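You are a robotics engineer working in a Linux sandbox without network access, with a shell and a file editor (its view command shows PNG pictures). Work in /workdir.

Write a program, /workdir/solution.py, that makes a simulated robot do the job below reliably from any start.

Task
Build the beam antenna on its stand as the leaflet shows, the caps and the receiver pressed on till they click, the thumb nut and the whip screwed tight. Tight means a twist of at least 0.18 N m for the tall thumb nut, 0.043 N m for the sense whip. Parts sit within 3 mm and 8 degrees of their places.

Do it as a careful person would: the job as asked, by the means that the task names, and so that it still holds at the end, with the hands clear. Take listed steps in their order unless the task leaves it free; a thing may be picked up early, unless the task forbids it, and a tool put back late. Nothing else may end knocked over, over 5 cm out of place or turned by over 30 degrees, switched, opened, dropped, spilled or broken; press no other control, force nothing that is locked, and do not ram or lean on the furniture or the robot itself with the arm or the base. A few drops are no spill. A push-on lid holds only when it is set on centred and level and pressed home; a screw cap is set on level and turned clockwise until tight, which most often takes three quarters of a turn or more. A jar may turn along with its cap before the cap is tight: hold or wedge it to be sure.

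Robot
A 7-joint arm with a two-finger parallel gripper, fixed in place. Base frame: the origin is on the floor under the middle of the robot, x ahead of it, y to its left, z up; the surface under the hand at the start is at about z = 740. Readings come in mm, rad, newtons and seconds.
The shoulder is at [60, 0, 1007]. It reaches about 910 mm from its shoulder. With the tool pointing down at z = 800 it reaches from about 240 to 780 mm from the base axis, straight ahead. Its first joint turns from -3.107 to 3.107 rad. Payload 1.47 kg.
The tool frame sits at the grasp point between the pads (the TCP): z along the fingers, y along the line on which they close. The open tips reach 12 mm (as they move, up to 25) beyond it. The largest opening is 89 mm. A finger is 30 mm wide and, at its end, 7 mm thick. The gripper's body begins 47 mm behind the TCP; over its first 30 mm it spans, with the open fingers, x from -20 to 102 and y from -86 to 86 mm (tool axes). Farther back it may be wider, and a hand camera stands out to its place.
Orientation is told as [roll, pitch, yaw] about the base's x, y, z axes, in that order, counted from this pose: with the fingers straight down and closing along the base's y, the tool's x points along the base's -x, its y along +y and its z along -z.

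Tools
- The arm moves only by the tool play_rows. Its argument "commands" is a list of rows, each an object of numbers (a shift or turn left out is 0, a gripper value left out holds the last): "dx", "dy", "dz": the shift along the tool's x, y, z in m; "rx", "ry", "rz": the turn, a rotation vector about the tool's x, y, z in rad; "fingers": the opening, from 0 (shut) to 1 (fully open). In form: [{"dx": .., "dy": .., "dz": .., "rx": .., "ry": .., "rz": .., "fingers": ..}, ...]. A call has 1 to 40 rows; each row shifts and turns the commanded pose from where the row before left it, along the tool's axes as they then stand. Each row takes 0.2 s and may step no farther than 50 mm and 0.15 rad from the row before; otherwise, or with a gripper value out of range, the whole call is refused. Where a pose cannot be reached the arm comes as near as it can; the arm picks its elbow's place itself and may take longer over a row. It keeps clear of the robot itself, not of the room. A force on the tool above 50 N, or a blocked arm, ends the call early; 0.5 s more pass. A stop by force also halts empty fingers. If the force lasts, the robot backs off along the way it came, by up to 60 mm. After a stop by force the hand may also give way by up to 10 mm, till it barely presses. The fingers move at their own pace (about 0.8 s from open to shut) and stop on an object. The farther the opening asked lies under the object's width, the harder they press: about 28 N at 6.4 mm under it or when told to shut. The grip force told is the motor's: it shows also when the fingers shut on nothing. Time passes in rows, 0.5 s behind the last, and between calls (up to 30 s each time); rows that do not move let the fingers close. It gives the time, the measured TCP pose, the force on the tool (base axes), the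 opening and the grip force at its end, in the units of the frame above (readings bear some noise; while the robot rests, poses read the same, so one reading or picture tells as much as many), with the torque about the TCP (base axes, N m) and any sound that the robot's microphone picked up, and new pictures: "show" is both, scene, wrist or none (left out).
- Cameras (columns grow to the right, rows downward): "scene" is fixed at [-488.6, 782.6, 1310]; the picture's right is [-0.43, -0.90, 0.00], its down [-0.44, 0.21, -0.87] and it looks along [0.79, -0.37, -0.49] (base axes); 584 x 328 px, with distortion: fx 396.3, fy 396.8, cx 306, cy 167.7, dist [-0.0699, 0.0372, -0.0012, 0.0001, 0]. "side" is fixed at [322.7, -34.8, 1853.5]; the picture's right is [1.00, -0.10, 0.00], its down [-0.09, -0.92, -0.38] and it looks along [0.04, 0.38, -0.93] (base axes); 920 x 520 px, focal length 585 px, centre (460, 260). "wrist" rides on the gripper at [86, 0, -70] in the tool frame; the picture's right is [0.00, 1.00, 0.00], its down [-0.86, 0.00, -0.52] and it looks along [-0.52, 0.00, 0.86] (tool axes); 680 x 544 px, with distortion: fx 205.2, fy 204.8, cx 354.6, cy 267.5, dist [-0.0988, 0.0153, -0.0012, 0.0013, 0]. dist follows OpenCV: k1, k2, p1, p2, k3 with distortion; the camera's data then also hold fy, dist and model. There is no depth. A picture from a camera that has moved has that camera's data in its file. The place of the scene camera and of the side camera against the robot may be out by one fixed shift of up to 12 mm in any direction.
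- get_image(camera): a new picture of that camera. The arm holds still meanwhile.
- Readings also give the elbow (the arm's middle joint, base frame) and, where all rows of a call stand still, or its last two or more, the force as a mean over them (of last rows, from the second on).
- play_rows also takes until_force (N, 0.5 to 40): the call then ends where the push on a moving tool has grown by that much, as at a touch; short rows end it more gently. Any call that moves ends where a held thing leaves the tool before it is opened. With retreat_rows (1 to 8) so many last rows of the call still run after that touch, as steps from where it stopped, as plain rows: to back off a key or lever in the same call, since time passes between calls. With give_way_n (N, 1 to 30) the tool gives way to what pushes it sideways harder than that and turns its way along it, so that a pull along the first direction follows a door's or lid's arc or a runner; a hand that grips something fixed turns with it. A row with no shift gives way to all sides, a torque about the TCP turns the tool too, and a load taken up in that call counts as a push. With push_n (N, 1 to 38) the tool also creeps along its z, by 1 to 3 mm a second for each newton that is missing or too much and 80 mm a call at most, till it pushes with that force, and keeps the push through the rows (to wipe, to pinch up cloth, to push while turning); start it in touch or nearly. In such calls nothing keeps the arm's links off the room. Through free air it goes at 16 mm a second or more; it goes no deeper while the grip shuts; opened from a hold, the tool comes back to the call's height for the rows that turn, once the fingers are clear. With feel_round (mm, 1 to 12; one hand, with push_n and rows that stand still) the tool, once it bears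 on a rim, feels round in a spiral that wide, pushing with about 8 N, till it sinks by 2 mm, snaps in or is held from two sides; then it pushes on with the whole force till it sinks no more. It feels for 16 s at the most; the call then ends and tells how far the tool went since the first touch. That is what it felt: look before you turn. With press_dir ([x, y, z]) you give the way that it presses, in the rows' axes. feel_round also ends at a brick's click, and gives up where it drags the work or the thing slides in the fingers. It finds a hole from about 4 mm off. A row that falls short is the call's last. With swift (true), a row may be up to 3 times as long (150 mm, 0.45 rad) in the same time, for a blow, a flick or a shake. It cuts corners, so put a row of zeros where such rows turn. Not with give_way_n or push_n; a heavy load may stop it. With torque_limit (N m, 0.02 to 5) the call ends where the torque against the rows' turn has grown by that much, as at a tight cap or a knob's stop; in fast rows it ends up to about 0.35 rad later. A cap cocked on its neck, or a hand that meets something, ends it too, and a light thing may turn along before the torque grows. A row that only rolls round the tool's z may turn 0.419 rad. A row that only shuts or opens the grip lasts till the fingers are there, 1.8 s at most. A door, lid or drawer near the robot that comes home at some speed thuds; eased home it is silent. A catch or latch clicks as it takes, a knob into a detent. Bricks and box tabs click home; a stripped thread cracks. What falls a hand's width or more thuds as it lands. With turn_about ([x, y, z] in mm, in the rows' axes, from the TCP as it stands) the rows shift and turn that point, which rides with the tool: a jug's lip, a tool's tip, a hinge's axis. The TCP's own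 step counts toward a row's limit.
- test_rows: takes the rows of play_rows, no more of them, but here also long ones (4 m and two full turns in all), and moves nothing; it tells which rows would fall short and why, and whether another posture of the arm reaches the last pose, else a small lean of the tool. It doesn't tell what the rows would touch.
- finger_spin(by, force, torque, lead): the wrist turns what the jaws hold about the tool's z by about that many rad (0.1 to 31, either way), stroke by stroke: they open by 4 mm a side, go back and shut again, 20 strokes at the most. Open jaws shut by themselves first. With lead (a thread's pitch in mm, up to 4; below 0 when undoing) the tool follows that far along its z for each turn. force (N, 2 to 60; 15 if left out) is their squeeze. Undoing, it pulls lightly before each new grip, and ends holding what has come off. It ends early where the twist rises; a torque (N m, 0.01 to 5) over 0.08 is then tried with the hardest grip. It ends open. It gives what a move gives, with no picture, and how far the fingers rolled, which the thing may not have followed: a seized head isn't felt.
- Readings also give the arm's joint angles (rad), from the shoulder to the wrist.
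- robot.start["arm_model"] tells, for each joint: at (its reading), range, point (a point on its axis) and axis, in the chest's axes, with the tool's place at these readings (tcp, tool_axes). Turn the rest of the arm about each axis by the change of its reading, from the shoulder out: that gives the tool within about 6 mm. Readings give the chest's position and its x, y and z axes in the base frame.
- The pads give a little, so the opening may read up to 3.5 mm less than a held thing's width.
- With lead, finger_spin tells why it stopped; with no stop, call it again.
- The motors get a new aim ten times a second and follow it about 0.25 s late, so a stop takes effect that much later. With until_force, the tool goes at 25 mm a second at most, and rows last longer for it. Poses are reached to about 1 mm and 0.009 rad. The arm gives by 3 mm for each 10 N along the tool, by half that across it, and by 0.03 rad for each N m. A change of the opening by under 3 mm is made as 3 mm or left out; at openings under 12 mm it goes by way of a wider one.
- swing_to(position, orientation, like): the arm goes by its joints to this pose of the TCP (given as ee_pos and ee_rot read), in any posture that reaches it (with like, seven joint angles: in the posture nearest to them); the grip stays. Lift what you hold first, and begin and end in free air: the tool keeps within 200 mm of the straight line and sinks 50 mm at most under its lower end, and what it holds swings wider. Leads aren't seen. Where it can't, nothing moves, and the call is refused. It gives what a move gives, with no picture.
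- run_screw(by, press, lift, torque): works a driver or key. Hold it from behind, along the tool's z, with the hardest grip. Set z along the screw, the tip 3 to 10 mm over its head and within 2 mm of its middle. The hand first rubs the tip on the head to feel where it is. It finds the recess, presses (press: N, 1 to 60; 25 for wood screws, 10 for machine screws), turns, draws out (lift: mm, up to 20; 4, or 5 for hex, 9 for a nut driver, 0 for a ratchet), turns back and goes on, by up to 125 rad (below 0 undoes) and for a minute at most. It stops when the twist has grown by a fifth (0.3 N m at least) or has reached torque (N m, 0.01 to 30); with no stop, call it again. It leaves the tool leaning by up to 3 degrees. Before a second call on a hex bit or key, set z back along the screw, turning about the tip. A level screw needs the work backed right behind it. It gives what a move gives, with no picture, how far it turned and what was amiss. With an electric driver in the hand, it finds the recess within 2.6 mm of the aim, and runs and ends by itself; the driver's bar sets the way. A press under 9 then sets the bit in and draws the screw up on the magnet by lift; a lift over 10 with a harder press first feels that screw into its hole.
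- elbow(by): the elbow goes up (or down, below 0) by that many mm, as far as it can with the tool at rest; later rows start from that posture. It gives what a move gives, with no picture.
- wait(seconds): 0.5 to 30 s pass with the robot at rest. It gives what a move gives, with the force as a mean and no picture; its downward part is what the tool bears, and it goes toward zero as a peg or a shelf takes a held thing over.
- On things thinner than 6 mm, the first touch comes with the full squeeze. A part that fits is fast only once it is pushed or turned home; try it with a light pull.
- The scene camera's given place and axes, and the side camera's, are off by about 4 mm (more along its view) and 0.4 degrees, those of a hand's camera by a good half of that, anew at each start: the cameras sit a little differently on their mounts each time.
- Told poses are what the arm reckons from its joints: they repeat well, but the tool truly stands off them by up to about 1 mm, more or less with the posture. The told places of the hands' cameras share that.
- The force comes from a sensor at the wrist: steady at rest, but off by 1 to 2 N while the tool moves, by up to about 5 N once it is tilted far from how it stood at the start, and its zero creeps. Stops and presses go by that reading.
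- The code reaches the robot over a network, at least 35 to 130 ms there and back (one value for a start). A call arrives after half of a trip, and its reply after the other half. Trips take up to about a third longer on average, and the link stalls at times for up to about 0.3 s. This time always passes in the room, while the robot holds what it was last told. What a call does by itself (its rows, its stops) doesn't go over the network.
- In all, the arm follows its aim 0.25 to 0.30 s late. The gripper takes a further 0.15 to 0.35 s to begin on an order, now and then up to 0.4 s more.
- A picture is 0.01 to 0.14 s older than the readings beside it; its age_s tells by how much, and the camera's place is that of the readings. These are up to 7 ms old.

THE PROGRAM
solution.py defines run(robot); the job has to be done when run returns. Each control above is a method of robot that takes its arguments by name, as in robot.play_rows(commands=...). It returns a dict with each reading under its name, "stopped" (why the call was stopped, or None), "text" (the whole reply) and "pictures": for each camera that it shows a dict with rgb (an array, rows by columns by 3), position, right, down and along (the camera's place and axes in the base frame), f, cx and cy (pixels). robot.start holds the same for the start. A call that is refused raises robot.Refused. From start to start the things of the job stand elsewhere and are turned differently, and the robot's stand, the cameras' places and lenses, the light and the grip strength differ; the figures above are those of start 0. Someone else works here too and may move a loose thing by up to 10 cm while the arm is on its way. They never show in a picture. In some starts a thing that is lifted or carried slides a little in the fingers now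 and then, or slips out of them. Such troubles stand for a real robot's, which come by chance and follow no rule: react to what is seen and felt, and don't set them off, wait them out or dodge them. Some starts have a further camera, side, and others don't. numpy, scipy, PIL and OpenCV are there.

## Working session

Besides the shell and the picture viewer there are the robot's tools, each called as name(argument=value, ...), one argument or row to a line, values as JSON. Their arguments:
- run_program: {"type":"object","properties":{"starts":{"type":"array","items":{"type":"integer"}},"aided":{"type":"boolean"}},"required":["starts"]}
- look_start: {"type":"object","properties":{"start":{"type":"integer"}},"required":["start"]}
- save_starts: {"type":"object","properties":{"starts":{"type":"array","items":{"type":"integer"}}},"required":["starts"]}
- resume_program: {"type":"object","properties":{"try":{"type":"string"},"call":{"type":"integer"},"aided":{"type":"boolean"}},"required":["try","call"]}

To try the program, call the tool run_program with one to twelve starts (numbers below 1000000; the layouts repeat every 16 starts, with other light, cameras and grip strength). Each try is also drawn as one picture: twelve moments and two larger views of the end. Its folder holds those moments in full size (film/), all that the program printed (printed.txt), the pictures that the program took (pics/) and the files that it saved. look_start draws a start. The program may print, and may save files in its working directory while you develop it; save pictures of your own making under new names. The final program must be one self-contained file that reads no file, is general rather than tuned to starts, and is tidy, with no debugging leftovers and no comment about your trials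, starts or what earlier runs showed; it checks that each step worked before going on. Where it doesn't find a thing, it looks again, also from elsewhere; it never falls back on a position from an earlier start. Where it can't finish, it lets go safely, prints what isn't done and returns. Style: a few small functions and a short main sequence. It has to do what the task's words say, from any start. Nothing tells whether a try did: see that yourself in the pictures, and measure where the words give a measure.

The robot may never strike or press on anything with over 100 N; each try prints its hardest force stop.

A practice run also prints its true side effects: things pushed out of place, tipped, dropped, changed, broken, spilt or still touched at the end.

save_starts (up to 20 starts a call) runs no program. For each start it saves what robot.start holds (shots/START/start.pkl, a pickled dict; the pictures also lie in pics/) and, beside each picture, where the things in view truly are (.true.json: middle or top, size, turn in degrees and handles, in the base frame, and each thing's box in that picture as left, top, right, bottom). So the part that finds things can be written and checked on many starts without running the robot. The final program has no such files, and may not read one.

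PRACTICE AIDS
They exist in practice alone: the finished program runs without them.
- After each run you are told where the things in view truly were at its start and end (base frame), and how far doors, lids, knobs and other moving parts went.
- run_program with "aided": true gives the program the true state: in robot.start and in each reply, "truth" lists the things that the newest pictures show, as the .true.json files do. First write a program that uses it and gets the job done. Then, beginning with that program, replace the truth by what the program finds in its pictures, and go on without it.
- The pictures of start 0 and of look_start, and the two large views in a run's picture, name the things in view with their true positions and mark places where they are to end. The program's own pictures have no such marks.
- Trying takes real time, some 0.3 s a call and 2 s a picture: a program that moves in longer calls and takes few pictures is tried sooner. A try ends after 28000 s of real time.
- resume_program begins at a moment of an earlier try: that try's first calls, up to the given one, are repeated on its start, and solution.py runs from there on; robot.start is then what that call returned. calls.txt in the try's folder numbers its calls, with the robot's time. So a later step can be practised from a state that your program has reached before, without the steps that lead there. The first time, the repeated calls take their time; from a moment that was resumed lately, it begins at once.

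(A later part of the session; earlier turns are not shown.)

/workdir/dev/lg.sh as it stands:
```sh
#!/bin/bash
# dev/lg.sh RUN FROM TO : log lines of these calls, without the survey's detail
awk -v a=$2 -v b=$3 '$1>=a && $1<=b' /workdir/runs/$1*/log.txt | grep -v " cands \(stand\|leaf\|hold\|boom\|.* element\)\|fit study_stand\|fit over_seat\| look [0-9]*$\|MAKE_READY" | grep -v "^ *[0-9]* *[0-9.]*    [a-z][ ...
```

run_program(
  starts=[108,109,110,111,112,113,114,115,116,117,118,119],
)

```text
start 108: the program ran to its end; ended at 1074 s after 550 calls; force stops 0; side effects: none; picture: runs/051_start108/film.png
truly, at the start (base frame, mm): antenna boom middle [376.0, -86.0, 759.0], turned -91.0 degrees; blue antenna element middle [519.0, -448.0, 747.0], turned -151.0 degrees; red antenna element middle [310.0, -444.0, 747.0], turned -9.0 degrees; orange antenna element middle [605.0, -455.0, 747.0], turned -177.0 degrees; yellow antenna element middle [283.0, -201.0, 747.0], turned -36.0 degrees; green antenna element middle [555.0, -264.0, 747.0], turned -117.0 degrees; purple antenna element middle [397.0, -413.0, 747.0], turned -15.0 degrees; tall thumb nut middle [427.0, 163.0, 751.0], turned -35.0 degrees; push cap middle [433.0, 267.0, 747.0], turned 106.0 degrees; push cap middle [380.0, 211.0, 747.0], turned -70.0 degrees; push cap middle [540.0, 40.0, 747.0], turned 40.0 degrees; push cap middle [364.0, 305.0, 747.0], turned -81.0 degrees; push cap middle [294.0, 241.0, 747.0], turned 122.0 degrees; push cap middle [630.0, -26.0, 747.0], turned 19.0 degrees; signal receiver middle [434.0, 378.0, 756.0], turned 85.0 degrees; sense whip middle [296.0, 158.0, 747.0], turned -37.0 degrees
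truly, at the end (base frame, mm): antenna boom middle [523.0, -45.0, 809.0], turned -90.0 degrees; blue antenna element middle [522.0, 90.0, 813.0], turned -89.0 degrees; red antenna element middle [523.0, 37.0, 813.0], turned 91.0 degrees; orange antenna element middle [523.0, -16.0, 813.0], turned -89.0 degrees; yellow antenna element middle [524.0, -104.0, 813.0], turned -89.0 degrees; green antenna element middle [524.0, -170.0, 813.0], turned -90.0 degrees; purple antenna element middle [525.0, -237.0, 813.0], turned 91.0 degrees; tall thumb nut middle [523.0, -60.0, 823.0], turned -65.0 degrees; push cap middle [523.0, -17.0, 828.0], turned 107.0 degrees; push cap middle [524.0, -105.0, 828.0], turned -39.0 degrees; push cap middle [524.0, -171.0, 828.0], turned -19.0 degrees; push cap middle [522.0, 89.0, 828.0], turned -79.0 degrees; push cap middle [522.0, 36.0, 828.0], turned 122.0 degrees; push cap middle [524.0, -237.0, 828.0], turned 48.0 degrees; signal receiver middle [522.0, 143.0, 831.0], turned -89.0 degrees; sense whip middle [522.0, 152.0, 875.0], turned -88.0 degrees
The antenna is built.
calls 550 looks 68 sim 1074s real 1902s cpu 107s

start 109: the program ran to its end; ended at 1092 s after 581 calls; force stops 0; side effects: none; picture: runs/051_start109/film.png
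truly, at the start (base frame, mm): antenna boom middle [272.0, 109.0, 759.0], turned -94.0 degrees; blue antenna element middle [537.0, -319.0, 747.0], turned 17.0 degrees; red antenna element middle [321.0, -356.0, 747.0], turned 11.0 degrees; orange antenna element middle [802.0, -317.0, 747.0], turned -100.0 degrees; yellow antenna element middle [481.0, -164.0, 747.0], turned -98.0 degrees; green antenna element middle [609.0, -184.0, 747.0], turned 3.0 degrees; purple antenna element middle [457.0, -288.0, 747.0], turned 3.0 degrees; tall thumb nut middle [433.0, 425.0, 751.0], turned -138.0 degrees; push cap middle [382.0, 341.0, 747.0], turned -39.0 degrees; push cap middle [503.0, 158.0, 747.0], turned -81.0 degrees; push cap middle [672.0, 381.0, 747.0], turned 173.0 degrees; push cap middle [459.0, 308.0, 747.0], turned -74.0 degrees; push cap middle [435.0, 358.0, 747.0], turned 102.0 degrees; push cap middle [325.0, 121.0, 747.0], turned 179.0 degrees; signal receiver middle [612.0, 258.0, 756.0], turned -85.0 degrees; sense whip middle [515.0, 221.0, 747.0], turned -91.0 degrees
truly, at the end (base frame, mm): antenna boom middle [523.0, 57.0, 809.0], turned -90.0 degrees; blue antenna element middle [523.0, 191.0, 813.0], turned 90.0 degrees; red antenna element middle [523.0, 138.0, 813.0], turned 90.0 degrees; orange antenna element middle [522.0, 84.0, 813.0], turned -90.0 degrees; yellow antenna element middle [523.0, -4.0, 813.0], turned 90.0 degrees; green antenna element middle [523.0, -70.0, 813.0], turned 90.0 degrees; purple antenna element middle [523.0, -136.0, 813.0], turned 90.0 degrees; tall thumb nut middle [523.0, 40.0, 823.0], turned -175.0 degrees; push cap middle [523.0, 191.0, 828.0], turned -38.0 degrees; push cap middle [523.0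, -69.0, 828.0], turned 145.0 degrees; push cap middle [523.0, -3.0, 828.0], turned -170.0 degrees; push cap middle [523.0, 85.0, 828.0], turned -89.0 degrees; push cap middle [523.0, 138.0, 828.0], turned 132.0 degrees; push cap middle [523.0, -135.0, 828.0], turned 149.0 degrees; signal receiver middle [523.0, 245.0, 831.0], turned -90.0 degrees; sense whip middle [523.0, 254.0, 875.0], turned -117.0 degrees
The antenna is built.
calls 581 looks 72 sim 1092s real 1936s cpu 118s

start 110: the program ran to its end; ended at 1121 s after 563 calls; force stops 0; side effects: none; picture: runs/051_start110/film.png
truly, at the start (base frame, mm): antenna boom middle [350.0, 19.0, 759.0], turned -91.0 degrees; blue antenna element middle [424.0, -173.0, 747.0], turned 7.0 degrees; red antenna element middle [291.0, -307.0, 747.0], turned -169.0 degrees; orange antenna element middle [631.0, -98.0, 747.0], turned 175.0 degrees; yellow antenna element middle [523.0, -121.0, 747.0], turned 47.0 degrees; green antenna element middle [684.0, -376.0, 747.0], turned -4.0 degrees; purple antenna element middle [457.0, -385.0, 747.0], turned -139.0 degrees; tall thumb nut middle [558.0, 191.0, 751.0], turned 128.0 degrees; push cap middle [654.0, 396.0, 747.0], turned 0.0 degrees; push cap middle [285.0, 181.0, 747.0], turned 45.0 degrees; push cap middle [401.0, 200.0, 747.0], turned 79.0 degrees; push cap middle [380.0, 371.0, 747.0], turned 57.0 degrees; push cap middle [500.0, 288.0, 747.0], turned 8.0 degrees; push cap middle [349.0, 452.0, 747.0], turned 86.0 degrees; signal receiver middle [531.0, 437.0, 760.0], turned 10.0 degrees; sense whip middle [445.0, 387.0, 747.0], turned 107.0 degrees
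truly, at the end (base frame, mm): antenna boom middle [523.0, 56.0, 809.0], turned -91.0 degrees; blue antenna element middle [526.0, 190.0, 813.0], turned 89.0 degrees; red antenna element middle [525.0, 137.0, 813.0], turned -91.0 degrees; orange antenna element middle [524.0, 84.0, 813.0], turned -91.0 degrees; yellow antenna element middle [522.0, -4.0, 813.0], turned 89.0 degrees; green antenna element middle [522.0, -70.0, 813.0], turned -91.0 degrees; purple antenna element middle [520.0, -136.0, 813.0], turned -91.0 degrees; tall thumb nut middle [523.0, 40.0, 823.0], turned 152.0 degrees; push cap middle [524.0, 84.0, 828.0], turned 72.0 degrees; push cap middle [522.0, -4.0, 828.0], turned 44.0 degrees; push cap middle [520.0, -136.0, 828.0], turned -87.0 degrees; push cap middle [525.0, 137.0, 828.0], turned 87.0 degrees; push cap middle [521.0, -70.0, 828.0], turned -113.0 degrees; push cap middle [526.0, 190.0, 828.0], turned 85.0 degrees; signal receiver middle [526.0, 244.0, 831.0], turned -91.0 degrees; sense whip middle [527.0, 253.0, 875.0], turned 122.0 degrees
The antenna is built.
calls 563 looks 74 sim 1121s real 2027s cpu 116s

start 111: the program ran to its end; ended at 1130 s after 583 calls; force stops 0; side effects: none; picture: runs/051_start111/film.png
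truly, at the start (base frame, mm): antenna boom middle [330.0, -183.0, 759.0], turned 90.0 degrees; blue antenna element middle [480.0, -482.0, 747.0], turned -164.0 degrees; red antenna element middle [352.0, -492.0, 747.0], turned 151.0 degrees; orange antenna element middle [646.0, -526.0, 747.0], turned -157.0 degrees; yellow antenna element middle [441.0, -356.0, 747.0], turned -85.0 degrees; green antenna element middle [750.0, -385.0, 747.0], turned -112.0 degrees; purple antenna element middle [561.0, -277.0, 747.0], turned -82.0 degrees; tall thumb nut middle [622.0, -6.0, 751.0], turned -6.0 degrees; push cap middle [391.0, 273.0, 747.0], turned 38.0 degrees; push cap middle [674.0, 302.0, 747.0], turned -67.0 degrees; push cap middle [293.0, 200.0, 747.0], turned 13.0 degrees; push cap middle [470.0, 188.0, 747.0], turned 43.0 degrees; push cap middle [491.0, 89.0, 747.0], turned 46.0 degrees; push cap middle [583.0, 89.0, 747.0], turned -162.0 degrees; signal receiver middle [657.0, 168.0, 756.0], turned 79.0 degrees; sense whip middle [315.0, 82.0, 747.0], turned 66.0 degrees
truly, at the end (base frame, mm): antenna boom middle [523.0, -94.0, 809.0], turned -90.0 degrees; blue antenna element middle [524.0, 40.0, 813.0], turned -90.0 degrees; red antenna element middle [524.0, -13.0, 813.0], turned 90.0 degrees; orange antenna element middle [524.0, -66.0, 813.0], turned -90.0 degrees; yellow antenna element middle [524.0, -154.0, 813.0], turned -90.0 degrees; green antenna element middle [523.0, -220.0, 813.0], turned -90.0 degrees; purple antenna element middle [523.0, -286.0, 813.0], turned 90.0 degrees; tall thumb nut middle [523.0, -110.0, 823.0], turned -167.0 degrees; push cap middle [523.0, -66.0, 828.0], turned 67.0 degrees; push cap middle [524.0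, -13.0, 828.0], turned -68.0 degrees; push cap middle [523.0, -154.0, 828.0], turned 13.0 degrees; push cap middle [523.0, -220.0, 828.0], turned 28.0 degrees; push cap middle [524.0, 40.0, 828.0], turned 46.0 degrees; push cap middle [523.0, -286.0, 828.0], turned 77.0 degrees; signal receiver middle [524.0, 94.0, 831.0], turned -91.0 degrees; sense whip middle [524.0, 103.0, 875.0], turned 64.0 degrees
The antenna is built.
calls 583 looks 72 sim 1130s real 2041s cpu 111s

start 112: the program ran to its end; ended at 1229 s after 612 calls; force stops 0; side effects: none; picture: runs/051_start112/film.png
truly, at the start (base frame, mm): antenna boom middle [298.0, 303.0, 759.0], turned 140.0 degrees; blue antenna element middle [842.0, 338.0, 747.0], turned 47.0 degrees; red antenna element middle [537.0, 80.0, 747.0], turned 77.0 degrees; orange antenna element middle [598.0, 211.0, 747.0], turned 46.0 degrees; yellow antenna element middle [619.0, 133.0, 747.0], turned 45.0 degrees; green antenna element middle [740.0, 178.0, 747.0], turned -106.0 degrees; purple antenna element middle [628.0, 342.0, 747.0], turned -71.0 degrees; tall thumb nut middle [269.0, 614.0, 751.0], turned -128.0 degrees; push cap middle [100.0, 777.0, 747.0], turned 60.0 degrees; push cap middle [100.0, 712.0, 747.0], turned 67.0 degrees; push cap middle [6.0, 534.0, 747.0], turned -44.0 degrees; push cap middle [347.0, 686.0, 747.0], turned 165.0 degrees; push cap middle [185.0, 605.0, 747.0], turned 64.0 degrees; push cap middle [242.0, 499.0, 747.0], turned 162.0 degrees; signal receiver middle [273.0, 432.0, 756.0], turned -162.0 degrees; sense whip middle [332.0, 611.0, 747.0], turned -153.0 degrees
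truly, at the end (base frame, mm): antenna boom middle [436.0, 445.0, 809.0], turned -45.0 degrees; blue antenna element middle [341.0, 540.0, 813.0], turned 135.0 degrees; red antenna element middle [379.0, 503.0, 813.0], turned 135.0 degrees; orange antenna element middle [416.0, 465.0, 813.0], turned 135.0 degrees; yellow antenna element middle [478.0, 403.0, 813.0], turned 135.0 degrees; green antenna element middle [524.0, 356.0, 813.0], turned -45.0 degrees; purple antenna element middle [571.0, 309.0, 813.0], turned -45.0 degrees; tall thumb nut middle [447.0, 434.0, 823.0], turned -30.0 degrees; push cap middle [341.0, 541.0, 828.0], turned 90.0 degrees; push cap middle [478.0, 403.0, 828.0], turned -82.0 degrees; push cap middle [379.0, 503.0, 828.0], turned -44.0 degrees; push cap middle [571.0, 309.0, 828.0], turned -45.0 degrees; push cap middle [416.0, 465.0, 828.0], turned 64.0 degrees; push cap middle [524.0, 356.0, 828.0], turned 71.0 degrees; signal receiver middle [303.0, 579.0, 831.0], turned -45.0 degrees; sense whip middle [297.0, 585.0, 875.0], turned -60.0 degrees
The antenna is built.
calls 612 looks 78 sim 1229s real 2108s cpu 145s

start 113: the program ran to its end; ended at 1385 s after 707 calls; force stops 0; side effects: none; picture: runs/051_start113/film.png
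truly, at the start (base frame, mm): antenna boom middle [343.0, 107.0, 759.0], turned -91.0 degrees; blue antenna element middle [508.0, -281.0, 747.0], turned -180.0 degrees; red antenna element middle [277.0, -250.0, 747.0], turned 170.0 degrees; orange antenna element middle [388.0, -24.0, 747.0], turned -1.0 degrees; yellow antenna element middle [593.0, -312.0, 747.0], turned -140.0 degrees; green antenna element middle [549.0, -103.0, 747.0], turned -63.0 degrees; purple antenna element middle [390.0, -250.0, 747.0], turned -18.0 degrees; tall thumb nut middle [423.0, 131.0, 751.0], turned -83.0 degrees; push cap middle [516.0, 228.0, 747.0], turned 87.0 degrees; push cap middle [285.0, 91.0, 747.0], turned -78.0 degrees; push cap middle [390.0, 280.0, 747.0], turned -149.0 degrees; push cap middle [525.0, 296.0, 747.0], turned 83.0 degrees; push cap middle [448.0, 282.0, 747.0], turned -142.0 degrees; push cap middle [726.0, 323.0, 747.0], turned -9.0 degrees; signal receiver middle [483.0, 519.0, 756.0], turned 52.0 degrees; sense whip middle [303.0, 363.0, 747.0], turned 159.0 degrees
truly, at the end (base frame, mm): antenna boom middle [523.0, 55.0, 809.0], turned -90.0 degrees; blue antenna element middle [524.0, 189.0, 813.0], turned 90.0 degrees; red antenna element middle [524.0, 136.0, 813.0], turned -90.0 degrees; orange antenna element middle [523.0, 84.0, 813.0], turned 90.0 degrees; yellow antenna element middle [523.0, -5.0, 813.0], turned -90.0 degrees; green antenna element middle [523.0, -71.0, 813.0], turned -90.0 degrees; purple antenna element middle [522.0, -137.0, 813.0], turned 89.0 degrees; tall thumb nut middle [523.0, 40.0, 823.0], turned -68.0 degrees; push cap middle [524.0, 189.0, 828.0], turned -125.0 degrees; push cap middle [522.0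, -137.0, 828.0], turned -17.0 degrees; push cap middle [523.0, 136.0, 828.0], turned -120.0 degrees; push cap middle [523.0, 83.0, 828.0], turned -8.0 degrees; push cap middle [523.0, -5.0, 828.0], turned 173.0 degrees; push cap middle [523.0, -71.0, 828.0], turned -54.0 degrees; signal receiver middle [524.0, 243.0, 831.0], turned -90.0 degrees; sense whip middle [524.0, 252.0, 875.0], turned 125.0 degrees
Starting the step anew: [call 320 carry step 8] the cap does not sit right in the fingers
Starting the step anew: [call 550 carry step 13] the cap does not sit right in the fingers
The antenna is built.
calls 707 looks 105 sim 1385s real 2316s cpu 223s

start 114: the program ran to its end; ended at 1030 s after 527 calls; force stops 0; side effects: none; picture: runs/051_start114/film.png
truly, at the start (base frame, mm): antenna boom middle [308.0, -55.0, 759.0], turned -94.0 degrees; blue antenna element middle [469.0, -472.0, 747.0], turned -9.0 degrees; red antenna element middle [389.0, -517.0, 747.0], turned -13.0 degrees; orange antenna element middle [569.0, -203.0, 747.0], turned -109.0 degrees; yellow antenna element middle [417.0, -163.0, 747.0], turned -6.0 degrees; green antenna element middle [629.0, -373.0, 747.0], turned 5.0 degrees; purple antenna element middle [371.0, -335.0, 747.0], turned 93.0 degrees; tall thumb nut middle [632.0, 80.0, 751.0], turned 82.0 degrees; push cap middle [477.0, 313.0, 747.0], turned 34.0 degrees; push cap middle [472.0, 155.0, 747.0], turned -61.0 degrees; push cap middle [372.0, 217.0, 747.0], turned -128.0 degrees; push cap middle [676.0, 152.0, 747.0], turned -52.0 degrees; push cap middle [507.0, 41.0, 747.0], turned 180.0 degrees; push cap middle [360.0, 61.0, 747.0], turned -151.0 degrees; signal receiver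 middle [396.0, 336.0, 756.0], turned -98.0 degrees; sense whip middle [712.0, 228.0, 747.0], turned -31.0 degrees
truly, at the end (base frame, mm): antenna boom middle [523.0, -44.0, 809.0], turned -90.0 degrees; blue antenna element middle [524.0, 90.0, 813.0], turned 90.0 degrees; red antenna element middle [523.0, 37.0, 813.0], turned 90.0 degrees; orange antenna element middle [523.0, -16.0, 813.0], turned -90.0 degrees; yellow antenna element middle [523.0, -104.0, 813.0], turned 90.0 degrees; green antenna element middle [523.0, -170.0, 813.0], turned 90.0 degrees; purple antenna element middle [523.0, -236.0, 813.0], turned 90.0 degrees; tall thumb nut middle [523.0, -60.0, 823.0], turned 3.0 degrees; push cap middle [523.0, 90.0, 828.0], turned 34.0 degrees; push cap middle [523.0, -170.0, 828.0], turned 134.0 degrees; push cap middle [523.0, 37.0, 828.0], turned -127.0 degrees; push cap middle [523.0, -104.0, 828.0], turned -67.0 degrees; push cap middle [523.0, -16.0, 828.0], turned -106.0 degrees; push cap middle [523.0, -236.0, 828.0], turned 119.0 degrees; signal receiver middle [523.0, 144.0, 831.0], turned -90.0 degrees; sense whip middle [523.0, 153.0, 875.0], turned 107.0 degrees
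The antenna is built.
calls 527 looks 66 sim 1030s real 1861s cpu 110s

start 115: the program ran to its end; ended at 1082 s after 558 calls; force stops 0; side effects: none; picture: runs/051_start115/film.png
truly, at the start (base frame, mm): antenna boom middle [316.0, 240.0, 759.0], turned -44.0 degrees; blue antenna element middle [691.0, 176.0, 747.0], turned -14.0 degrees; red antenna element middle [524.0, -32.0, 747.0], turned -134.0 degrees; orange antenna element middle [526.0, 222.0, 747.0], turned 3.0 degrees; yellow antenna element middle [383.0, 87.0, 747.0], turned 66.0 degrees; green antenna element middle [465.0, 157.0, 747.0], turned 39.0 degrees; purple antenna element middle [672.0, -18.0, 747.0], turned 82.0 degrees; tall thumb nut middle [139.0, 344.0, 751.0], turned -167.0 degrees; push cap middle [356.0, 557.0, 747.0], turned 32.0 degrees; push cap middle [148.0, 736.0, 747.0], turned -10.0 degrees; push cap middle [-3.0, 465.0, 747.0], turned 73.0 degrees; push cap middle [307.0, 595.0, 747.0], turned 117.0 degrees; push cap middle [296.0, 537.0, 747.0], turned -129.0 degrees; push cap middle [380.0, 463.0, 747.0], turned -96.0 degrees; signal receiver middle [91.0, 601.0, 756.0], turned 94.0 degrees; sense whip middle [148.0, 526.0, 747.0], turned 25.0 degrees
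truly, at the end (base frame, mm): antenna boom middle [436.0, 374.0, 809.0], turned -45.0 degrees; blue antenna element middle [342.0, 470.0, 813.0], turned -45.0 degrees; red antenna element middle [379.0, 432.0, 813.0], turned -45.0 degrees; orange antenna element middle [416.0, 394.0, 813.0], turned -45.0 degrees; yellow antenna element middle [478.0, 332.0, 813.0], turned 135.0 degrees; green antenna element middle [525.0, 285.0, 813.0], turned 135.0 degrees; purple antenna element middle [571.0, 238.0, 813.0], turned 135.0 degrees; tall thumb nut middle [447.0, 363.0, 823.0], turned 178.0 degrees; push cap middle [525.0, 285.0, 828.0], turned -13.0 degrees; push cap middle [379.0, 432.0, 828.0], turned -25.0 degrees; push cap middle [341.0, 470.0, 828.0], turned 73.0 degrees; push cap middle [416.0, 394.0, 828.0], turned 27.0 degrees; push cap middle [478.0, 332.0, 828.0], turned 92.0 degrees; push cap middle [571.0, 238.0, 828.0], turned 173.0 degrees; signal receiver middle [303.0, 508.0, 831.0], turned -44.0 degrees; sense whip middle [297.0, 514.0, 875.0], turned 157.0 degrees
The antenna is built.
calls 558 looks 70 sim 1082s real 1988s cpu 124s

start 116: the program ran to its end; ended at 1201 s after 622 calls; force stops 0; side effects: none; picture: runs/051_start116/film.png
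truly, at the start (base frame, mm): antenna boom middle [393.0, 53.0, 759.0], turned 95.0 degrees; blue antenna element middle [533.0, -123.0, 747.0], turned 142.0 degrees; red antenna element middle [302.0, -432.0, 747.0], turned 26.0 degrees; orange antenna element middle [699.0, -267.0, 747.0], turned -80.0 degrees; yellow antenna element middle [435.0, -320.0, 747.0], turned -15.0 degrees; green antenna element middle [526.0, -340.0, 747.0], turned 16.0 degrees; purple antenna element middle [321.0, -120.0, 747.0], turned -7.0 degrees; tall thumb nut middle [325.0, 157.0, 751.0], turned -63.0 degrees; push cap middle [294.0, 496.0, 747.0], turned -42.0 degrees; push cap middle [317.0, -8.0, 747.0], turned -73.0 degrees; push cap middle [522.0, 184.0, 747.0], turned -22.0 degrees; push cap middle [440.0, 311.0, 747.0], turned -2.0 degrees; push cap middle [569.0, 188.0, 747.0], turned 37.0 degrees; push cap middle [294.0, 315.0, 747.0], turned 172.0 degrees; signal receiver middle [510.0, 275.0, 756.0], turned -123.0 degrees; sense whip middle [508.0, 529.0, 747.0], turned 40.0 degrees
truly, at the end (base frame, mm): antenna boom middle [523.0, 56.0, 809.0], turned -90.0 degrees; blue antenna element middle [524.0, 190.0, 813.0], turned 90.0 degrees; red antenna element middle [523.0, 137.0, 813.0], turned 90.0 degrees; orange antenna element middle [523.0, 84.0, 813.0], turned -90.0 degrees; yellow antenna element middle [523.0, -4.0, 813.0], turned 90.0 degrees; green antenna element middle [523.0, -70.0, 813.0], turned 90.0 degrees; purple antenna element middle [523.0, -136.0, 813.0], turned 90.0 degrees; tall thumb nut middle [523.0, 40.0, 823.0], turned -83.0 degrees; push cap middle [523.0, 190.0, 828.0], turned -42.0 degrees; push cap middle [523.0, -70.0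, 828.0], turned -43.0 degrees; push cap middle [523.0, 84.0, 828.0], turned 69.0 degrees; push cap middle [523.0, -4.0, 828.0], turned -17.0 degrees; push cap middle [523.0, -136.0, 828.0], turned -23.0 degrees; push cap middle [523.0, 137.0, 828.0], turned -159.0 degrees; signal receiver middle [523.0, 244.0, 831.0], turned -90.0 degrees; sense whip middle [523.0, 253.0, 875.0], turned 128.0 degrees
Starting the step anew: [call 48 carry step 0] the held thing left the tool; the commanded pose is now the measured one
The antenna is built.
calls 622 looks 85 sim 1202s real 2070s cpu 136s

start 117: the program ran to its end; ended at 1182 s after 625 calls; force stops 0; side effects: none; picture: runs/051_start117/film.png
truly, at the start (base frame, mm): antenna boom middle [347.0, -30.0, 759.0], turned 80.0 degrees; blue antenna element middle [544.0, -191.0, 747.0], turned -92.0 degrees; red antenna element middle [309.0, -390.0, 747.0], turned 24.0 degrees; orange antenna element middle [804.0, -197.0, 747.0], turned 132.0 degrees; yellow antenna element middle [417.0, -391.0, 747.0], turned 167.0 degrees; green antenna element middle [627.0, -350.0, 747.0], turned -176.0 degrees; purple antenna element middle [521.0, -106.0, 747.0], turned 53.0 degrees; tall thumb nut middle [369.0, 472.0, 751.0], turned -85.0 degrees; push cap middle [345.0, 553.0, 747.0], turned -115.0 degrees; push cap middle [402.0, 356.0, 747.0], turned 130.0 degrees; push cap middle [557.0, 209.0, 747.0], turned 24.0 degrees; push cap middle [556.0, 287.0, 747.0], turned 101.0 degrees; push cap middle [620.0, 374.0, 747.0], turned -169.0 degrees; push cap middle [643.0, 466.0, 747.0], turned 177.0 degrees; signal receiver middle [429.0, 297.0, 758.0], turned -39.0 degrees; sense whip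 middle [550.0, 479.0, 747.0], turned -167.0 degrees
truly, at the end (base frame, mm): antenna boom middle [523.0, 56.0, 809.0], turned -90.0 degrees; blue antenna element middle [523.0, 190.0, 813.0], turned -90.0 degrees; red antenna element middle [523.0, 137.0, 813.0], turned 90.0 degrees; orange antenna element middle [523.0, 84.0, 813.0], turned -90.0 degrees; yellow antenna element middle [523.0, -3.0, 813.0], turned -90.0 degrees; green antenna element middle [523.0, -69.0, 813.0], turned -90.0 degrees; purple antenna element middle [523.0, -135.0, 813.0], turned 90.0 degrees; tall thumb nut middle [522.0, 41.0, 823.0], turned 30.0 degrees; push cap middle [523.0, 190.0, 828.0], turned -114.0 degrees; push cap middle [523.0, -4.0, 828.0], turned 130.0 degrees; push cap middle [523.0, -136.0, 828.0], turned -7.0 degrees; push cap middle [523.0, -70.0, 828.0], turned 86.0 degrees; push cap middle [523.0, 84.0, 828.0], turned 176.0 degrees; push cap middle [523.0, 137.0, 828.0], turned -153.0 degrees; signal receiver middle [523.0, 244.0, 831.0], turned -90.0 degrees; sense whip middle [523.0, 253.0, 875.0], turned 143.0 degrees
The antenna is built.
calls 625 looks 72 sim 1182s real 2130s cpu 116s

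start 118: the program ran to its end; ended at 1163 s after 390 calls; force stops 0; side effects: none; picture: runs/051_start118/film.png
truly, at the start (base frame, mm): antenna boom middle [306.0, 233.0, 759.0], turned 130.0 degrees; blue antenna element middle [808.0, 297.0, 747.0], turned 52.0 degrees; red antenna element middle [611.0, 156.0, 747.0], turned -139.0 degrees; orange antenna element middle [406.0, 250.0, 747.0], turned 40.0 degrees; yellow antenna element middle [569.0, 107.0, 747.0], turned 43.0 degrees; green antenna element middle [533.0, 353.0, 747.0], turned -175.0 degrees; purple antenna element middle [676.0, 244.0, 747.0], turned -159.0 degrees; tall thumb nut middle [269.0, 703.0, 751.0], turned 65.0 degrees; push cap middle [3.0, 619.0, 747.0], turned -158.0 degrees; push cap middle [175.0, 775.0, 747.0], turned 70.0 degrees; push cap middle [476.0, 500.0, 747.0], turned -65.0 degrees; push cap middle [258.0, 390.0, 747.0], turned -150.0 degrees; push cap middle [95.0, 393.0, 747.0], turned -10.0 degrees; push cap middle [265.0, 509.0, 747.0], turned 51.0 degrees; signal receiver middle [162.0, 646.0, 760.0], turned -44.0 degrees; sense whip middle [66.0, 666.0, 747.0], turned -64.0 degrees
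truly, at the end (base frame, mm): antenna boom middle [365.0, 445.0, 809.0], turned -45.0 degrees; blue antenna element middle [279.0, 497.0, 747.0], turned -167.0 degrees; red antenna element middle [611.0, 156.0, 747.0], turned -139.0 degrees; orange antenna element middle [406.0, 250.0, 747.0], turned 40.0 degrees; yellow antenna element middle [569.0, 107.0, 747.0], turned 43.0 degrees; green antenna element middle [538.0, 391.0, 747.0], turned 60.0 degrees; purple antenna element middle [676.0, 244.0, 747.0], turned -159.0 degrees; tall thumb nut middle [377.0, 434.0, 823.0], turned -165.0 degrees; push cap middle [3.0, 619.0, 747.0], turned -158.0 degrees; push cap middle [129.0, 476.0, 747.0], turned 41.0 degrees; push cap middle [476.0, 500.0, 747.0], turned -65.0 degrees; push cap middle [258.0, 390.0, 747.0], turned -150.0 degrees; push cap middle [95.0, 393.0, 747.0], turned -10.0 degrees; push cap middle [502.0, 225.0, 747.0], turned 20.0 degrees; signal receiver middle [70.0, 560.0, 760.0], turned -179.0 degrees; sense whip middle [50.0, 684.0, 769.0], turned -154.0 degrees
Starting the step anew: [call 212 carry step 2] stopped in row 5: the held thing left the tool; the commanded pose is now the measured one
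Starting the step anew: [call 239 mount_next step 2] there is no way to take the blue element
Starting the step anew: [call 258 mount_next step 2] there is no way to take the blue element
Starting the step anew: [call 277 mount_next step 2] there is no way to take the blue element
Starting the step anew: [call 295 mount_next step 2] there is no way to take the blue element
Starting the step anew: [call 314 mount_next step 2] there is no way to take the blue element
Starting the step anew: [call 333 mount_next step 2] there is no way to take the blue element
Starting the step anew: [call 351 mount_next step 2] there is no way to take the blue element
Starting the step anew: [call 370 mount_next step 2] there is no way to take the blue element
Starting the step anew: [call 389 mount_next step 2] there is no way to take the blue element
Not mounted: blue element, red element, orange element, yellow element, green element, purple element, cap, cap, cap, cap, cap, cap, receiver, whip
calls 390 looks 104 sim 1163s real 2127s cpu 637s

start 119: the program ran to its end; ended at 1167 s after 613 calls; force stops 0; side effects: none; picture: runs/051_start119/film.png
truly, at the start (base frame, mm): antenna boom middle [338.0, 228.0, 759.0], turned -47.0 degrees; blue antenna element middle [535.0, 270.0, 747.0], turned -24.0 degrees; red antenna element middle [496.0, 132.0, 747.0], turned 42.0 degrees; orange antenna element middle [726.0, 195.0, 747.0], turned 45.0 degrees; yellow antenna element middle [798.0, 286.0, 747.0], turned 70.0 degrees; green antenna element middle [698.0, 68.0, 747.0], turned -170.0 degrees; purple antenna element middle [561.0, -24.0, 747.0], turned 91.0 degrees; tall thumb nut middle [255.0, 243.0, 751.0], turned 33.0 degrees; push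 cap middle [89.0, 423.0, 747.0], turned 45.0 degrees; push cap middle [260.0, 403.0, 747.0], turned -123.0 degrees; push cap middle [259.0, 482.0, 747.0], turned -132.0 degrees; push cap middle [-94.0, 607.0, 747.0], turned -43.0 degrees; push cap middle [44.0, 519.0, 747.0], turned -144.0 degrees; push cap middle [361.0, 539.0, 747.0], turned -61.0 degrees; signal receiver middle [66.0, 666.0, 760.0], turned 1.0 degrees; sense whip middle [-1.0, 591.0, 747.0], turned -176.0 degrees
truly, at the end (base frame, mm): antenna boom middle [401.0, 409.0, 809.0], turned -45.0 degrees; blue antenna element middle [308.0, 505.0, 813.0], turned 134.0 degrees; red antenna element middle [344.0, 467.0, 813.0], turned 135.0 degrees; orange antenna element middle [382.0, 430.0, 813.0], turned 135.0 degrees; yellow antenna element middle [444.0, 367.0, 813.0], turned 135.0 degrees; green antenna element middle [490.0, 320.0, 813.0], turned 135.0 degrees; purple antenna element middle [536.0, 273.0, 813.0], turned 135.0 degrees; tall thumb nut middle [412.0, 398.0, 823.0], turned 179.0 degrees; push cap middle [382.0, 429.0, 828.0], turned 44.0 degrees; push cap middle [536.0, 273.0, 828.0], turned -78.0 degrees; push cap middle [490.0, 320.0, 828.0], turned -118.0 degrees; push cap middle [307.0, 505.0, 828.0], turned -13.0 degrees; push cap middle [345.0, 467.0, 828.0], turned -145.0 degrees; push cap middle [444.0, 367.0, 828.0], turned -47.0 degrees; signal receiver middle [269.0, 543.0, 831.0], turned -45.0 degrees; sense whip middle [263.0, 550.0, 875.0], turned -87.0 degrees
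The antenna is built.
calls 613 looks 72 sim 1167s real 2072s cpu 123s
```

View /workdir/runs/051_start118/film.png

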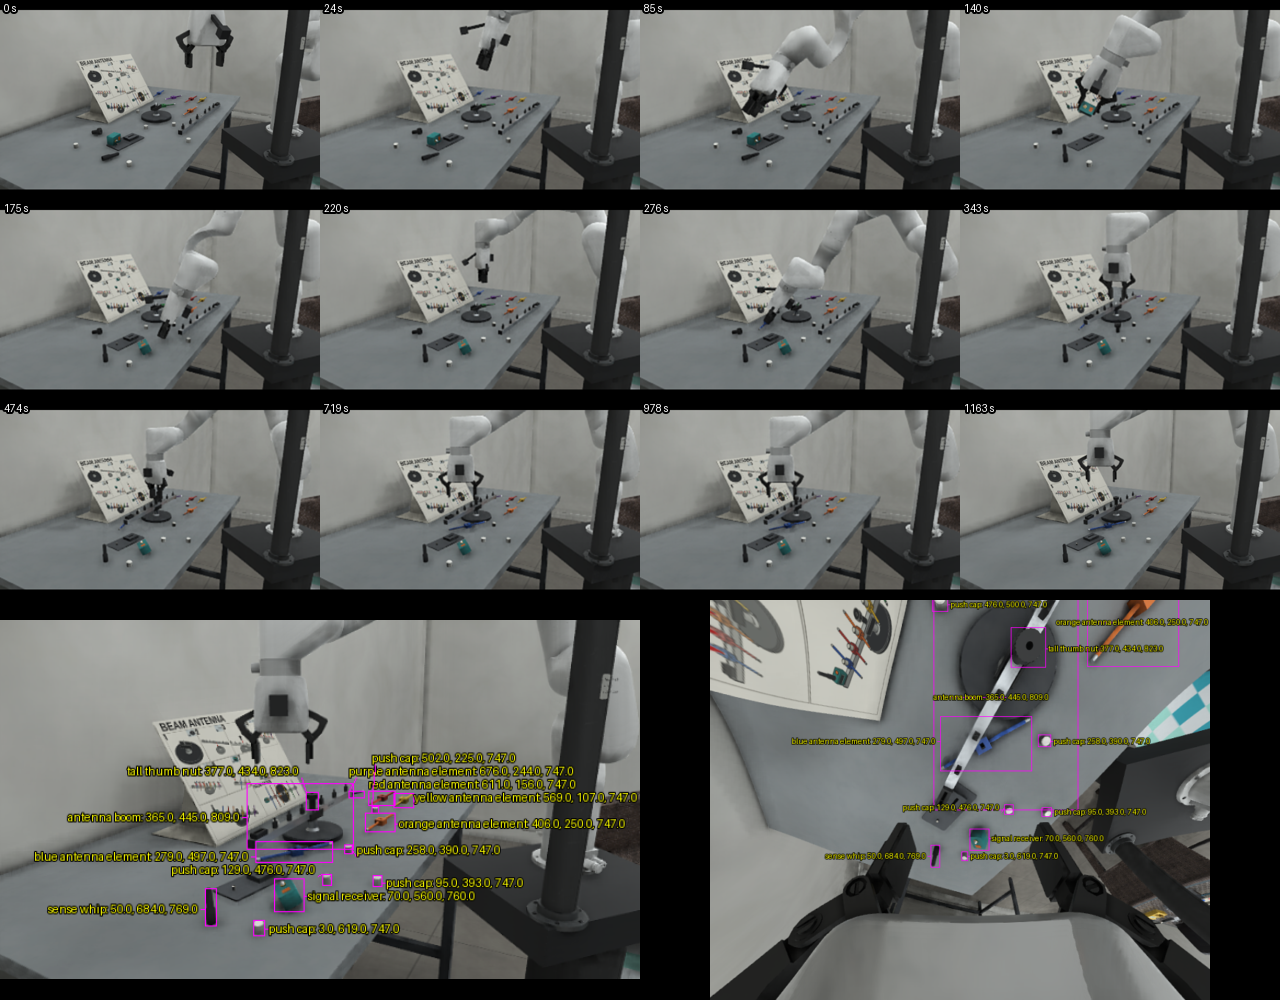

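```bash
cd /workdir && dev/lg.sh 051_start118 195 260 | cut -c1-190 | grep -v "^ *[0-9]* *[0-9.]* *\. " | head -90; cat dev/t_end.py; cat dev/t_noway.py
```

```text
201 RELEASE
203 INSPECT thumb nut[376.2 433.9 806.0] y-44.8 t0.1
204 fit inspect stand 0.54 [376.3 433.8 740.0] y-44.8 t0.1 moved [ 0.02 -0.03 -0.01] turned 0.1 
204 fit inspect thumb nut 0.71 [376.6 433.6 805.7] y-44.8 t0.3 moved [ 0.44 -0.18 -0.28] turned 0.2 
204 MOUNT_NEXT blue element
204 GRASP blue element[350.0 572.0 740.0] y60.0 t0.0
207 LOCATE blue element[350.0 572.0 740.0] y60.0 t0.0
208 search blue element 0.68 [350.9 572.6 740.0] y60.2 t0.0 moved [ 0.89  0.61 -0.03]
211 plan width 22 grip [0.0 0.2 27.8] y-90.0 t0.0 target [269.8 539.5 806.0] y135.2 t0.1
211 INSERT
211 CARRY
212 SETBACK stopped in row 5: the held thing left the tool; the commanded pose is now the measured one
212 LET_GO
212 RELEASE
214 SURVEY
214 LOOK_ROUND
226 LOOK_CLOSELY
232 REVIEW
232 fit refit holder 0.38 [168.6 603.9 740.4] y-55.3 t0.3 moved [0.41 0.24 0.33] turned 0.2 
232 fit refit cap 0.89 [501.3 226.0 739.9] y-30.0 t0.0 moved [-0.74  0.01 -0.14] turned 0.0 
232 fit refit cap 0.92 [257.4 390.8 739.7] y90.0 t0.0 moved [-0.21  0.41 -0.16] turned 0.0 
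232 fit refit cap 0.83 [474.6 500.4 739.8] y90.0 t0.0 moved [-0.24  0.72 -0.1 ] turned 0.0 
232 fit refit cap 0.85 [95.1 393.1 739.8] y-90.0 t0.0 moved [ 1.1  -0.18 -0.22] turned 0.0 
232 fit refit purple element 0.79 [675.4 244.6 739.5] y21.0 t0.1 moved [-0.27 -0.12 -0.25] turned 0.1 
232 fit refit whip 0.91 [49.1 683.3 739.8] y120.0 t0.0 moved [-0.87 -0.67 -0.23] turned 0.0 
232 fit refit red element 0.80 [609.8 156.8 739.6] y40.7 t0.0 moved [-0.3  -0.07 -0.  ] turned 0.1 
232 fit refit yellow element 0.80 [568.0 107.4 739.9] y43.3 t0.1 moved [-0.21 -0.18  0.1 ] turned 0.0 
232 fit refit green element 0.72 [537.4 391.1 739.7] y-119.8 t0.0 moved [-0.65  1.06 -0.31] turned 0.2 
232 fit refit cap 0.88 [2.6 618.1 739.8] y0.0 t0.0 moved [-0.11 -0.02 -0.23] turned 0.0 
232 fit refit cap 0.87 [129.5 476.3 739.9] y60.0 t0.0 moved [-0.46  0.26 -0.08] turned 0.0 
232 fit refit orange element 0.77 [405.4 250.6 740.0] y40.3 t0.1 moved [-0.26  0.08 -0.19] turned 0.1 
232 fit refit receiver 0.52 [69.7 553.6 745.9] y-179.5 t22.9 moved [-2.28 -0.36 -0.26] turned 0.6 
232 fit refit stand 0.47 [376.1 433.9 739.8] y-44.8 t0.1 moved [-0.21  0.03 -0.16] turned 0.1 
232 STUDY blue element[278.5 497.6 740.1] y13.4 t0.0
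232 LOOK_CLOSELY
239 fit propped blue element 0.13 [294.4 446.1 741.6] y13.1 t30.7 moved [ 0.06 -0.13 -1.66] turned 4.9 
239 fit propped blue element 0.13 [292.2 453.8 742.3] y12.7 t29.5 moved [ 0.09  0.63 -1.34] turned 4.1 
239 fit propped blue element 0.15 [288.2 465.9 743.6] y12.9 t25.8 moved [-1.61  5.72 -0.3 ] turned 5.7 
239 fit propped blue element 0.15 [287.2 468.8 744.1] y12.9 t24.7 moved [-0.35  1.63 -0.15] turned 6.8 
239 fit propped blue element 0.23 [284.2 482.1 744.4] y12.8 t25.5 moved [-1.03  7.95 -0.16] turned 6.0 
239 fit propped blue element 0.25 [284.7 482.7 743.3] y12.9 t27.4 moved [ 1.69  1.65 -1.57] turned 4.6 
239 fit propped blue element 0.29 [284.6 491.1 745.1] y11.3 t46.9 moved [ 3.89  3.1  -0.11] turned 17.5 
239 fit propped blue element 0.13 [294.4 446.1 742.1] y13.1 t30.0 moved [ 3.36  0.87 -0.23] turned 30.4 
239 fit propped blue element 0.12 [291.5 454.3 743.3] y12.6 t27.0 moved [2.76 2.13 0.58] turned 27.2 
239 fit propped blue element 0.13 [287.8 464.0 745.0] y13.0 t22.3 moved [1.34 4.89 1.96] turned 22.1 
239 fit propped blue element 0.14 [286.6 468.6 745.3] y12.9 t21.9 moved [2.38 2.5  2.  ] turned 21.6 
239 fit propped blue element 0.22 [283.9 482.0 744.7] y12.9 t23.2 moved [1.93 8.93 1.07] turned 23.3 
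239 fit propped blue element 0.24 [283.4 482.9 743.5] y13.3 t18.6 moved [ 3.78  2.86 -0.47] turned 18.8 
239 fit propped blue element 0.29 [279.8 490.3 741.8] y13.8 t1.7 moved [ 2.4   3.32 -2.48] turned 4.5 
239 fit propped blue element 0.12 [286.9 445.8 741.3] y14.4 t32.6 moved [-0.85  1.68 -2.02] turned 5.3 
239 fit propped blue element 0.13 [285.6 452.2 741.8] y15.0 t29.4 moved [ 0.13  1.14 -1.78] turned 4.3 
239 fit propped blue element 0.13 [282.8 462.1 743.1] y16.3 t30.1 moved [-0.34  4.06 -0.8 ] turned 3.8 
239 fit propped blue element 0.14 [281.6 466.4 743.1] y16.5 t30.7 moved [ 0.68  1.38 -1.12] turned 3.7 
239 fit propped blue element 0.23 [277.8 480.8 745.2] y17.4 t29.4 moved [-0.8   8.89  0.65] turned 4.0 
239 fit propped blue element 0.25 [278.4 481.7 744.0] y16.1 t25.6 moved [ 2.04  2.8  -0.88] turned 6.0 
239 fit propped blue element 0.40 [277.4 493.9 742.5] y14.3 t12.1 moved [ 3.36  8.07 -2.74] turned 18.7 
239 fit propped blue element 0.16 [283.9 444.9 747.3] y26.8 t84.6 moved [-1.41  1.71  1.44] turned 24.8 
239 fit propped blue element 0.17 [282.3 450.8 748.2] y43.3 t85.7 moved [-0.74  0.7   2.05] turned 25.8 
239 fit propped blue element 0.19 [278.8 462.1 750.3] y96.8 t89.3 moved [-1.92  5.02  3.83] turned 29.4 
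239 fit propped blue element 0.20 [277.7 466.4 750.5] y101.4 t89.7 moved [-0.78  2.31  3.7 ] turned 29.8 
239 fit propped blue element 0.23 [275.7 475.6 749.1] y39.0 t81.9 moved [-0.55  4.54  1.94] turned 22.0 
239 fit propped blue element 0.23 [275.4 481.3 745.8] y18.6 t59.8 moved [ 1.48  3.32 -1.61] turned 3.8 
239 fit propped blue element 0.30 [274.0 490.9 745.4] y17.0 t51.4 moved [ 2.31  5.97 -2.38] turned 9.8 
239 fit propped blue element 0.17 [283.6 445.5 748.6] y61.5 t88.3 moved [-0.9   2.78 -0.77] turned 4.6 
239 fit propped blue element 0.16 [281.6 451.4 750.3] y124.9 t91.7 moved [-0.56  1.7   0.58] turned 4.1 
239 fit propped blue element 0.18 [278.8 460.8 752.0] y141.8 t94.6 moved [-1.16  4.17  2.02] turned 6.3 
239 fit propped blue element 0.20 [277.4 465.7 752.5] y146.0 t95.6 moved [-0.22  2.08  2.23] turned 7.2 
239 fit propped blue element 0.21 [276.0 472.4 752.0] y149.9 t95.1 moved [0.59 1.82 1.41] turned 6.4 
239 fit propped blue element 0.26 [274.5 479.6 751.1] y144.5 t93.0 moved [1.41 2.06 0.15] turned 4.6 
239 fit propped blue element 0.26 [273.6 484.6 750.2] y123.0 t91.0 moved [ 2.77  0.04 -1.02] turned 3.9 
239 fit propped blue element 0.14 [284.8 445.0 750.1] y-170.0 t119.1 moved [-0.57  2.12 -2.8 ] turned 4.4 
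239 fit propped blue element 0.14 [283.4 451.1 751.4] y-168.5 t123.4 moved [ 0.3   1.22 -1.78] turned 5.5 
239 fit propped blue element 0.11 [280.1 460.5 751.4] y-174.8 t110.5 moved [-0.8   3.68 -2.05] turned 10.3 
239 fit propped blue element 0.19 [278.6 465.0 750.3] y176.9 t99.6 moved [ 0.    1.26 -3.46] turned 20.9 
239 fit propped blue element 0.26 [274.9 478.0 752.1] y169.0 t99.3 moved [-1.36  7.29 -2.04] turned 21.3 
239 fit propped blue element 0.25 [274.7 480.1 752.5] y179.1 t104.6 moved [ 0.68  2.36 -1.94] turned 16.0 
239 fit propped blue element 0.25 [272.7 486.1 754.6] y173.6 t104.6 moved [ 0.94  1.45 -0.14] turned 16.1 
239 propped blue element [277.4 493.9 742.5] y14.3 t12.1
239 search blue element 0.60 [278.6 497.5 740.5] y13.3 t0.1 moved [ 0.12 -0.08  0.35]
239 search blue element 0.60 [278.6 497.5 740.5] y13.3 t0.1 moved [0.02 0.02 0.15]
239 search blue element 0.47 [271.7 495.9 747.5] y-41.2 t90.0 moved [-0.01 -0.7  -1.71]
239 search blue element 0.59 [276.9 497.2 741.0] y13.7 t11.2 moved [-0.48  3.28 -1.45]
239 LAY_OUT
239 MOUNT_NEXT blue element
239 SETBACK there is no way to take the blue element
239 LET_GO
239 SURVEY
239 LOOK_ROUND
252 LOOK_CLOSELY
258 REVIEW
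# dev/t_end.py RUN:kindword ... : planner on the end state of a run (pose from /tmp/T<start>.pkl if there)
exec(open('/workdir/dev/t_drop.py').read().split('word,where,N')[0])
def tl(T): return np.degrees(np.arccos(min(1,-T[2,2])))
def restage(job,part,poses):
    plan=plan_move(job.arm,part,poses,Relief(job.besides(part))); out.append(f'R{tl(part.T@plan.grip):.0f}/{tl(plan.target@plan.grip):.0f}w{plan.width:.0f}g{plan.gap:.0f}z{plan.target[2,2]:.0f}'); part.T=plan.target
def draw_out(job,part,plan): out.append(f'D{tl(part.T@plan.grip):.0f}w{plan.width:.0f}l{apart(part.T,plan.target):.0f}'); part.T=plan.target
def state(a):
    n,w=a.split(':'); R=Run(n); st=R.d['end']; job=Job(Fake(dict(R.d['start'],ee_pos=[450,0,950],ee_rot=[0,0,np.pi]))); f=f"/tmp/T{n.split('start')[1]}.pkl"
    job.things=[Thing(KINDS[k],T.copy()) for k,T in st['things']]; job.steps=list(STEPS[16-st['left']:]); job.table=st['surface']
    kind,seat=job.steps[0]
    if os.path.exists(f): job.things=[t for t in job.things if t.kind is not kind]+[Thing(kind,pickle.load(open(f,'rb')))]
    a=job.antenna=([t for t in job.things if t.kind is STAND] or [Thing(STAND,shift(448,363,TABLE)@turn(Z,-45))])[0]; a.add([s.moved(seat) for k,seat in STEPS[:16-st['left']] for s in k.solids])
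    if a not in job.things: job.things.append(a)
    return job,next(p for p in job.turns() if p.kind is kind),seat
if sys.argv[0].endswith('t_end.py'):
  for a in sys.argv[1:]:
    job,part,seat=state(a); out=[]; t0=time.time(); res=make_ready(job,part,seat,job.besides(part))
    print('ok  ' if res else 'FAIL',a,*out,f'{time.time()-t0:.0f}s',flush=True)
# dev/t_noway.py RUN_startS CALL kindword : why has the planner no grasp for the part after the look at CALL
exec(open('/workdir/dev/t_drop.py').read().split('word,where,N')[0])
def at(n,call):
    R=Run(n); i=max(i for i,l in enumerate(R.looks) if l['call']<=call); L=R.looks[i]; st=L['state']
    job=Job(Fake(dict(R.d['start'],ee_pos=L['reply']['ee_pos'],ee_rot=L['reply']['ee_rot'])))
    job.things=R.things(i); job.steps=list(STEPS[16-st['left']:]); job.table=st['surface']; job.antenna=[t for t in job.things if t.kind is STAND][0]
    return R,L,job
```

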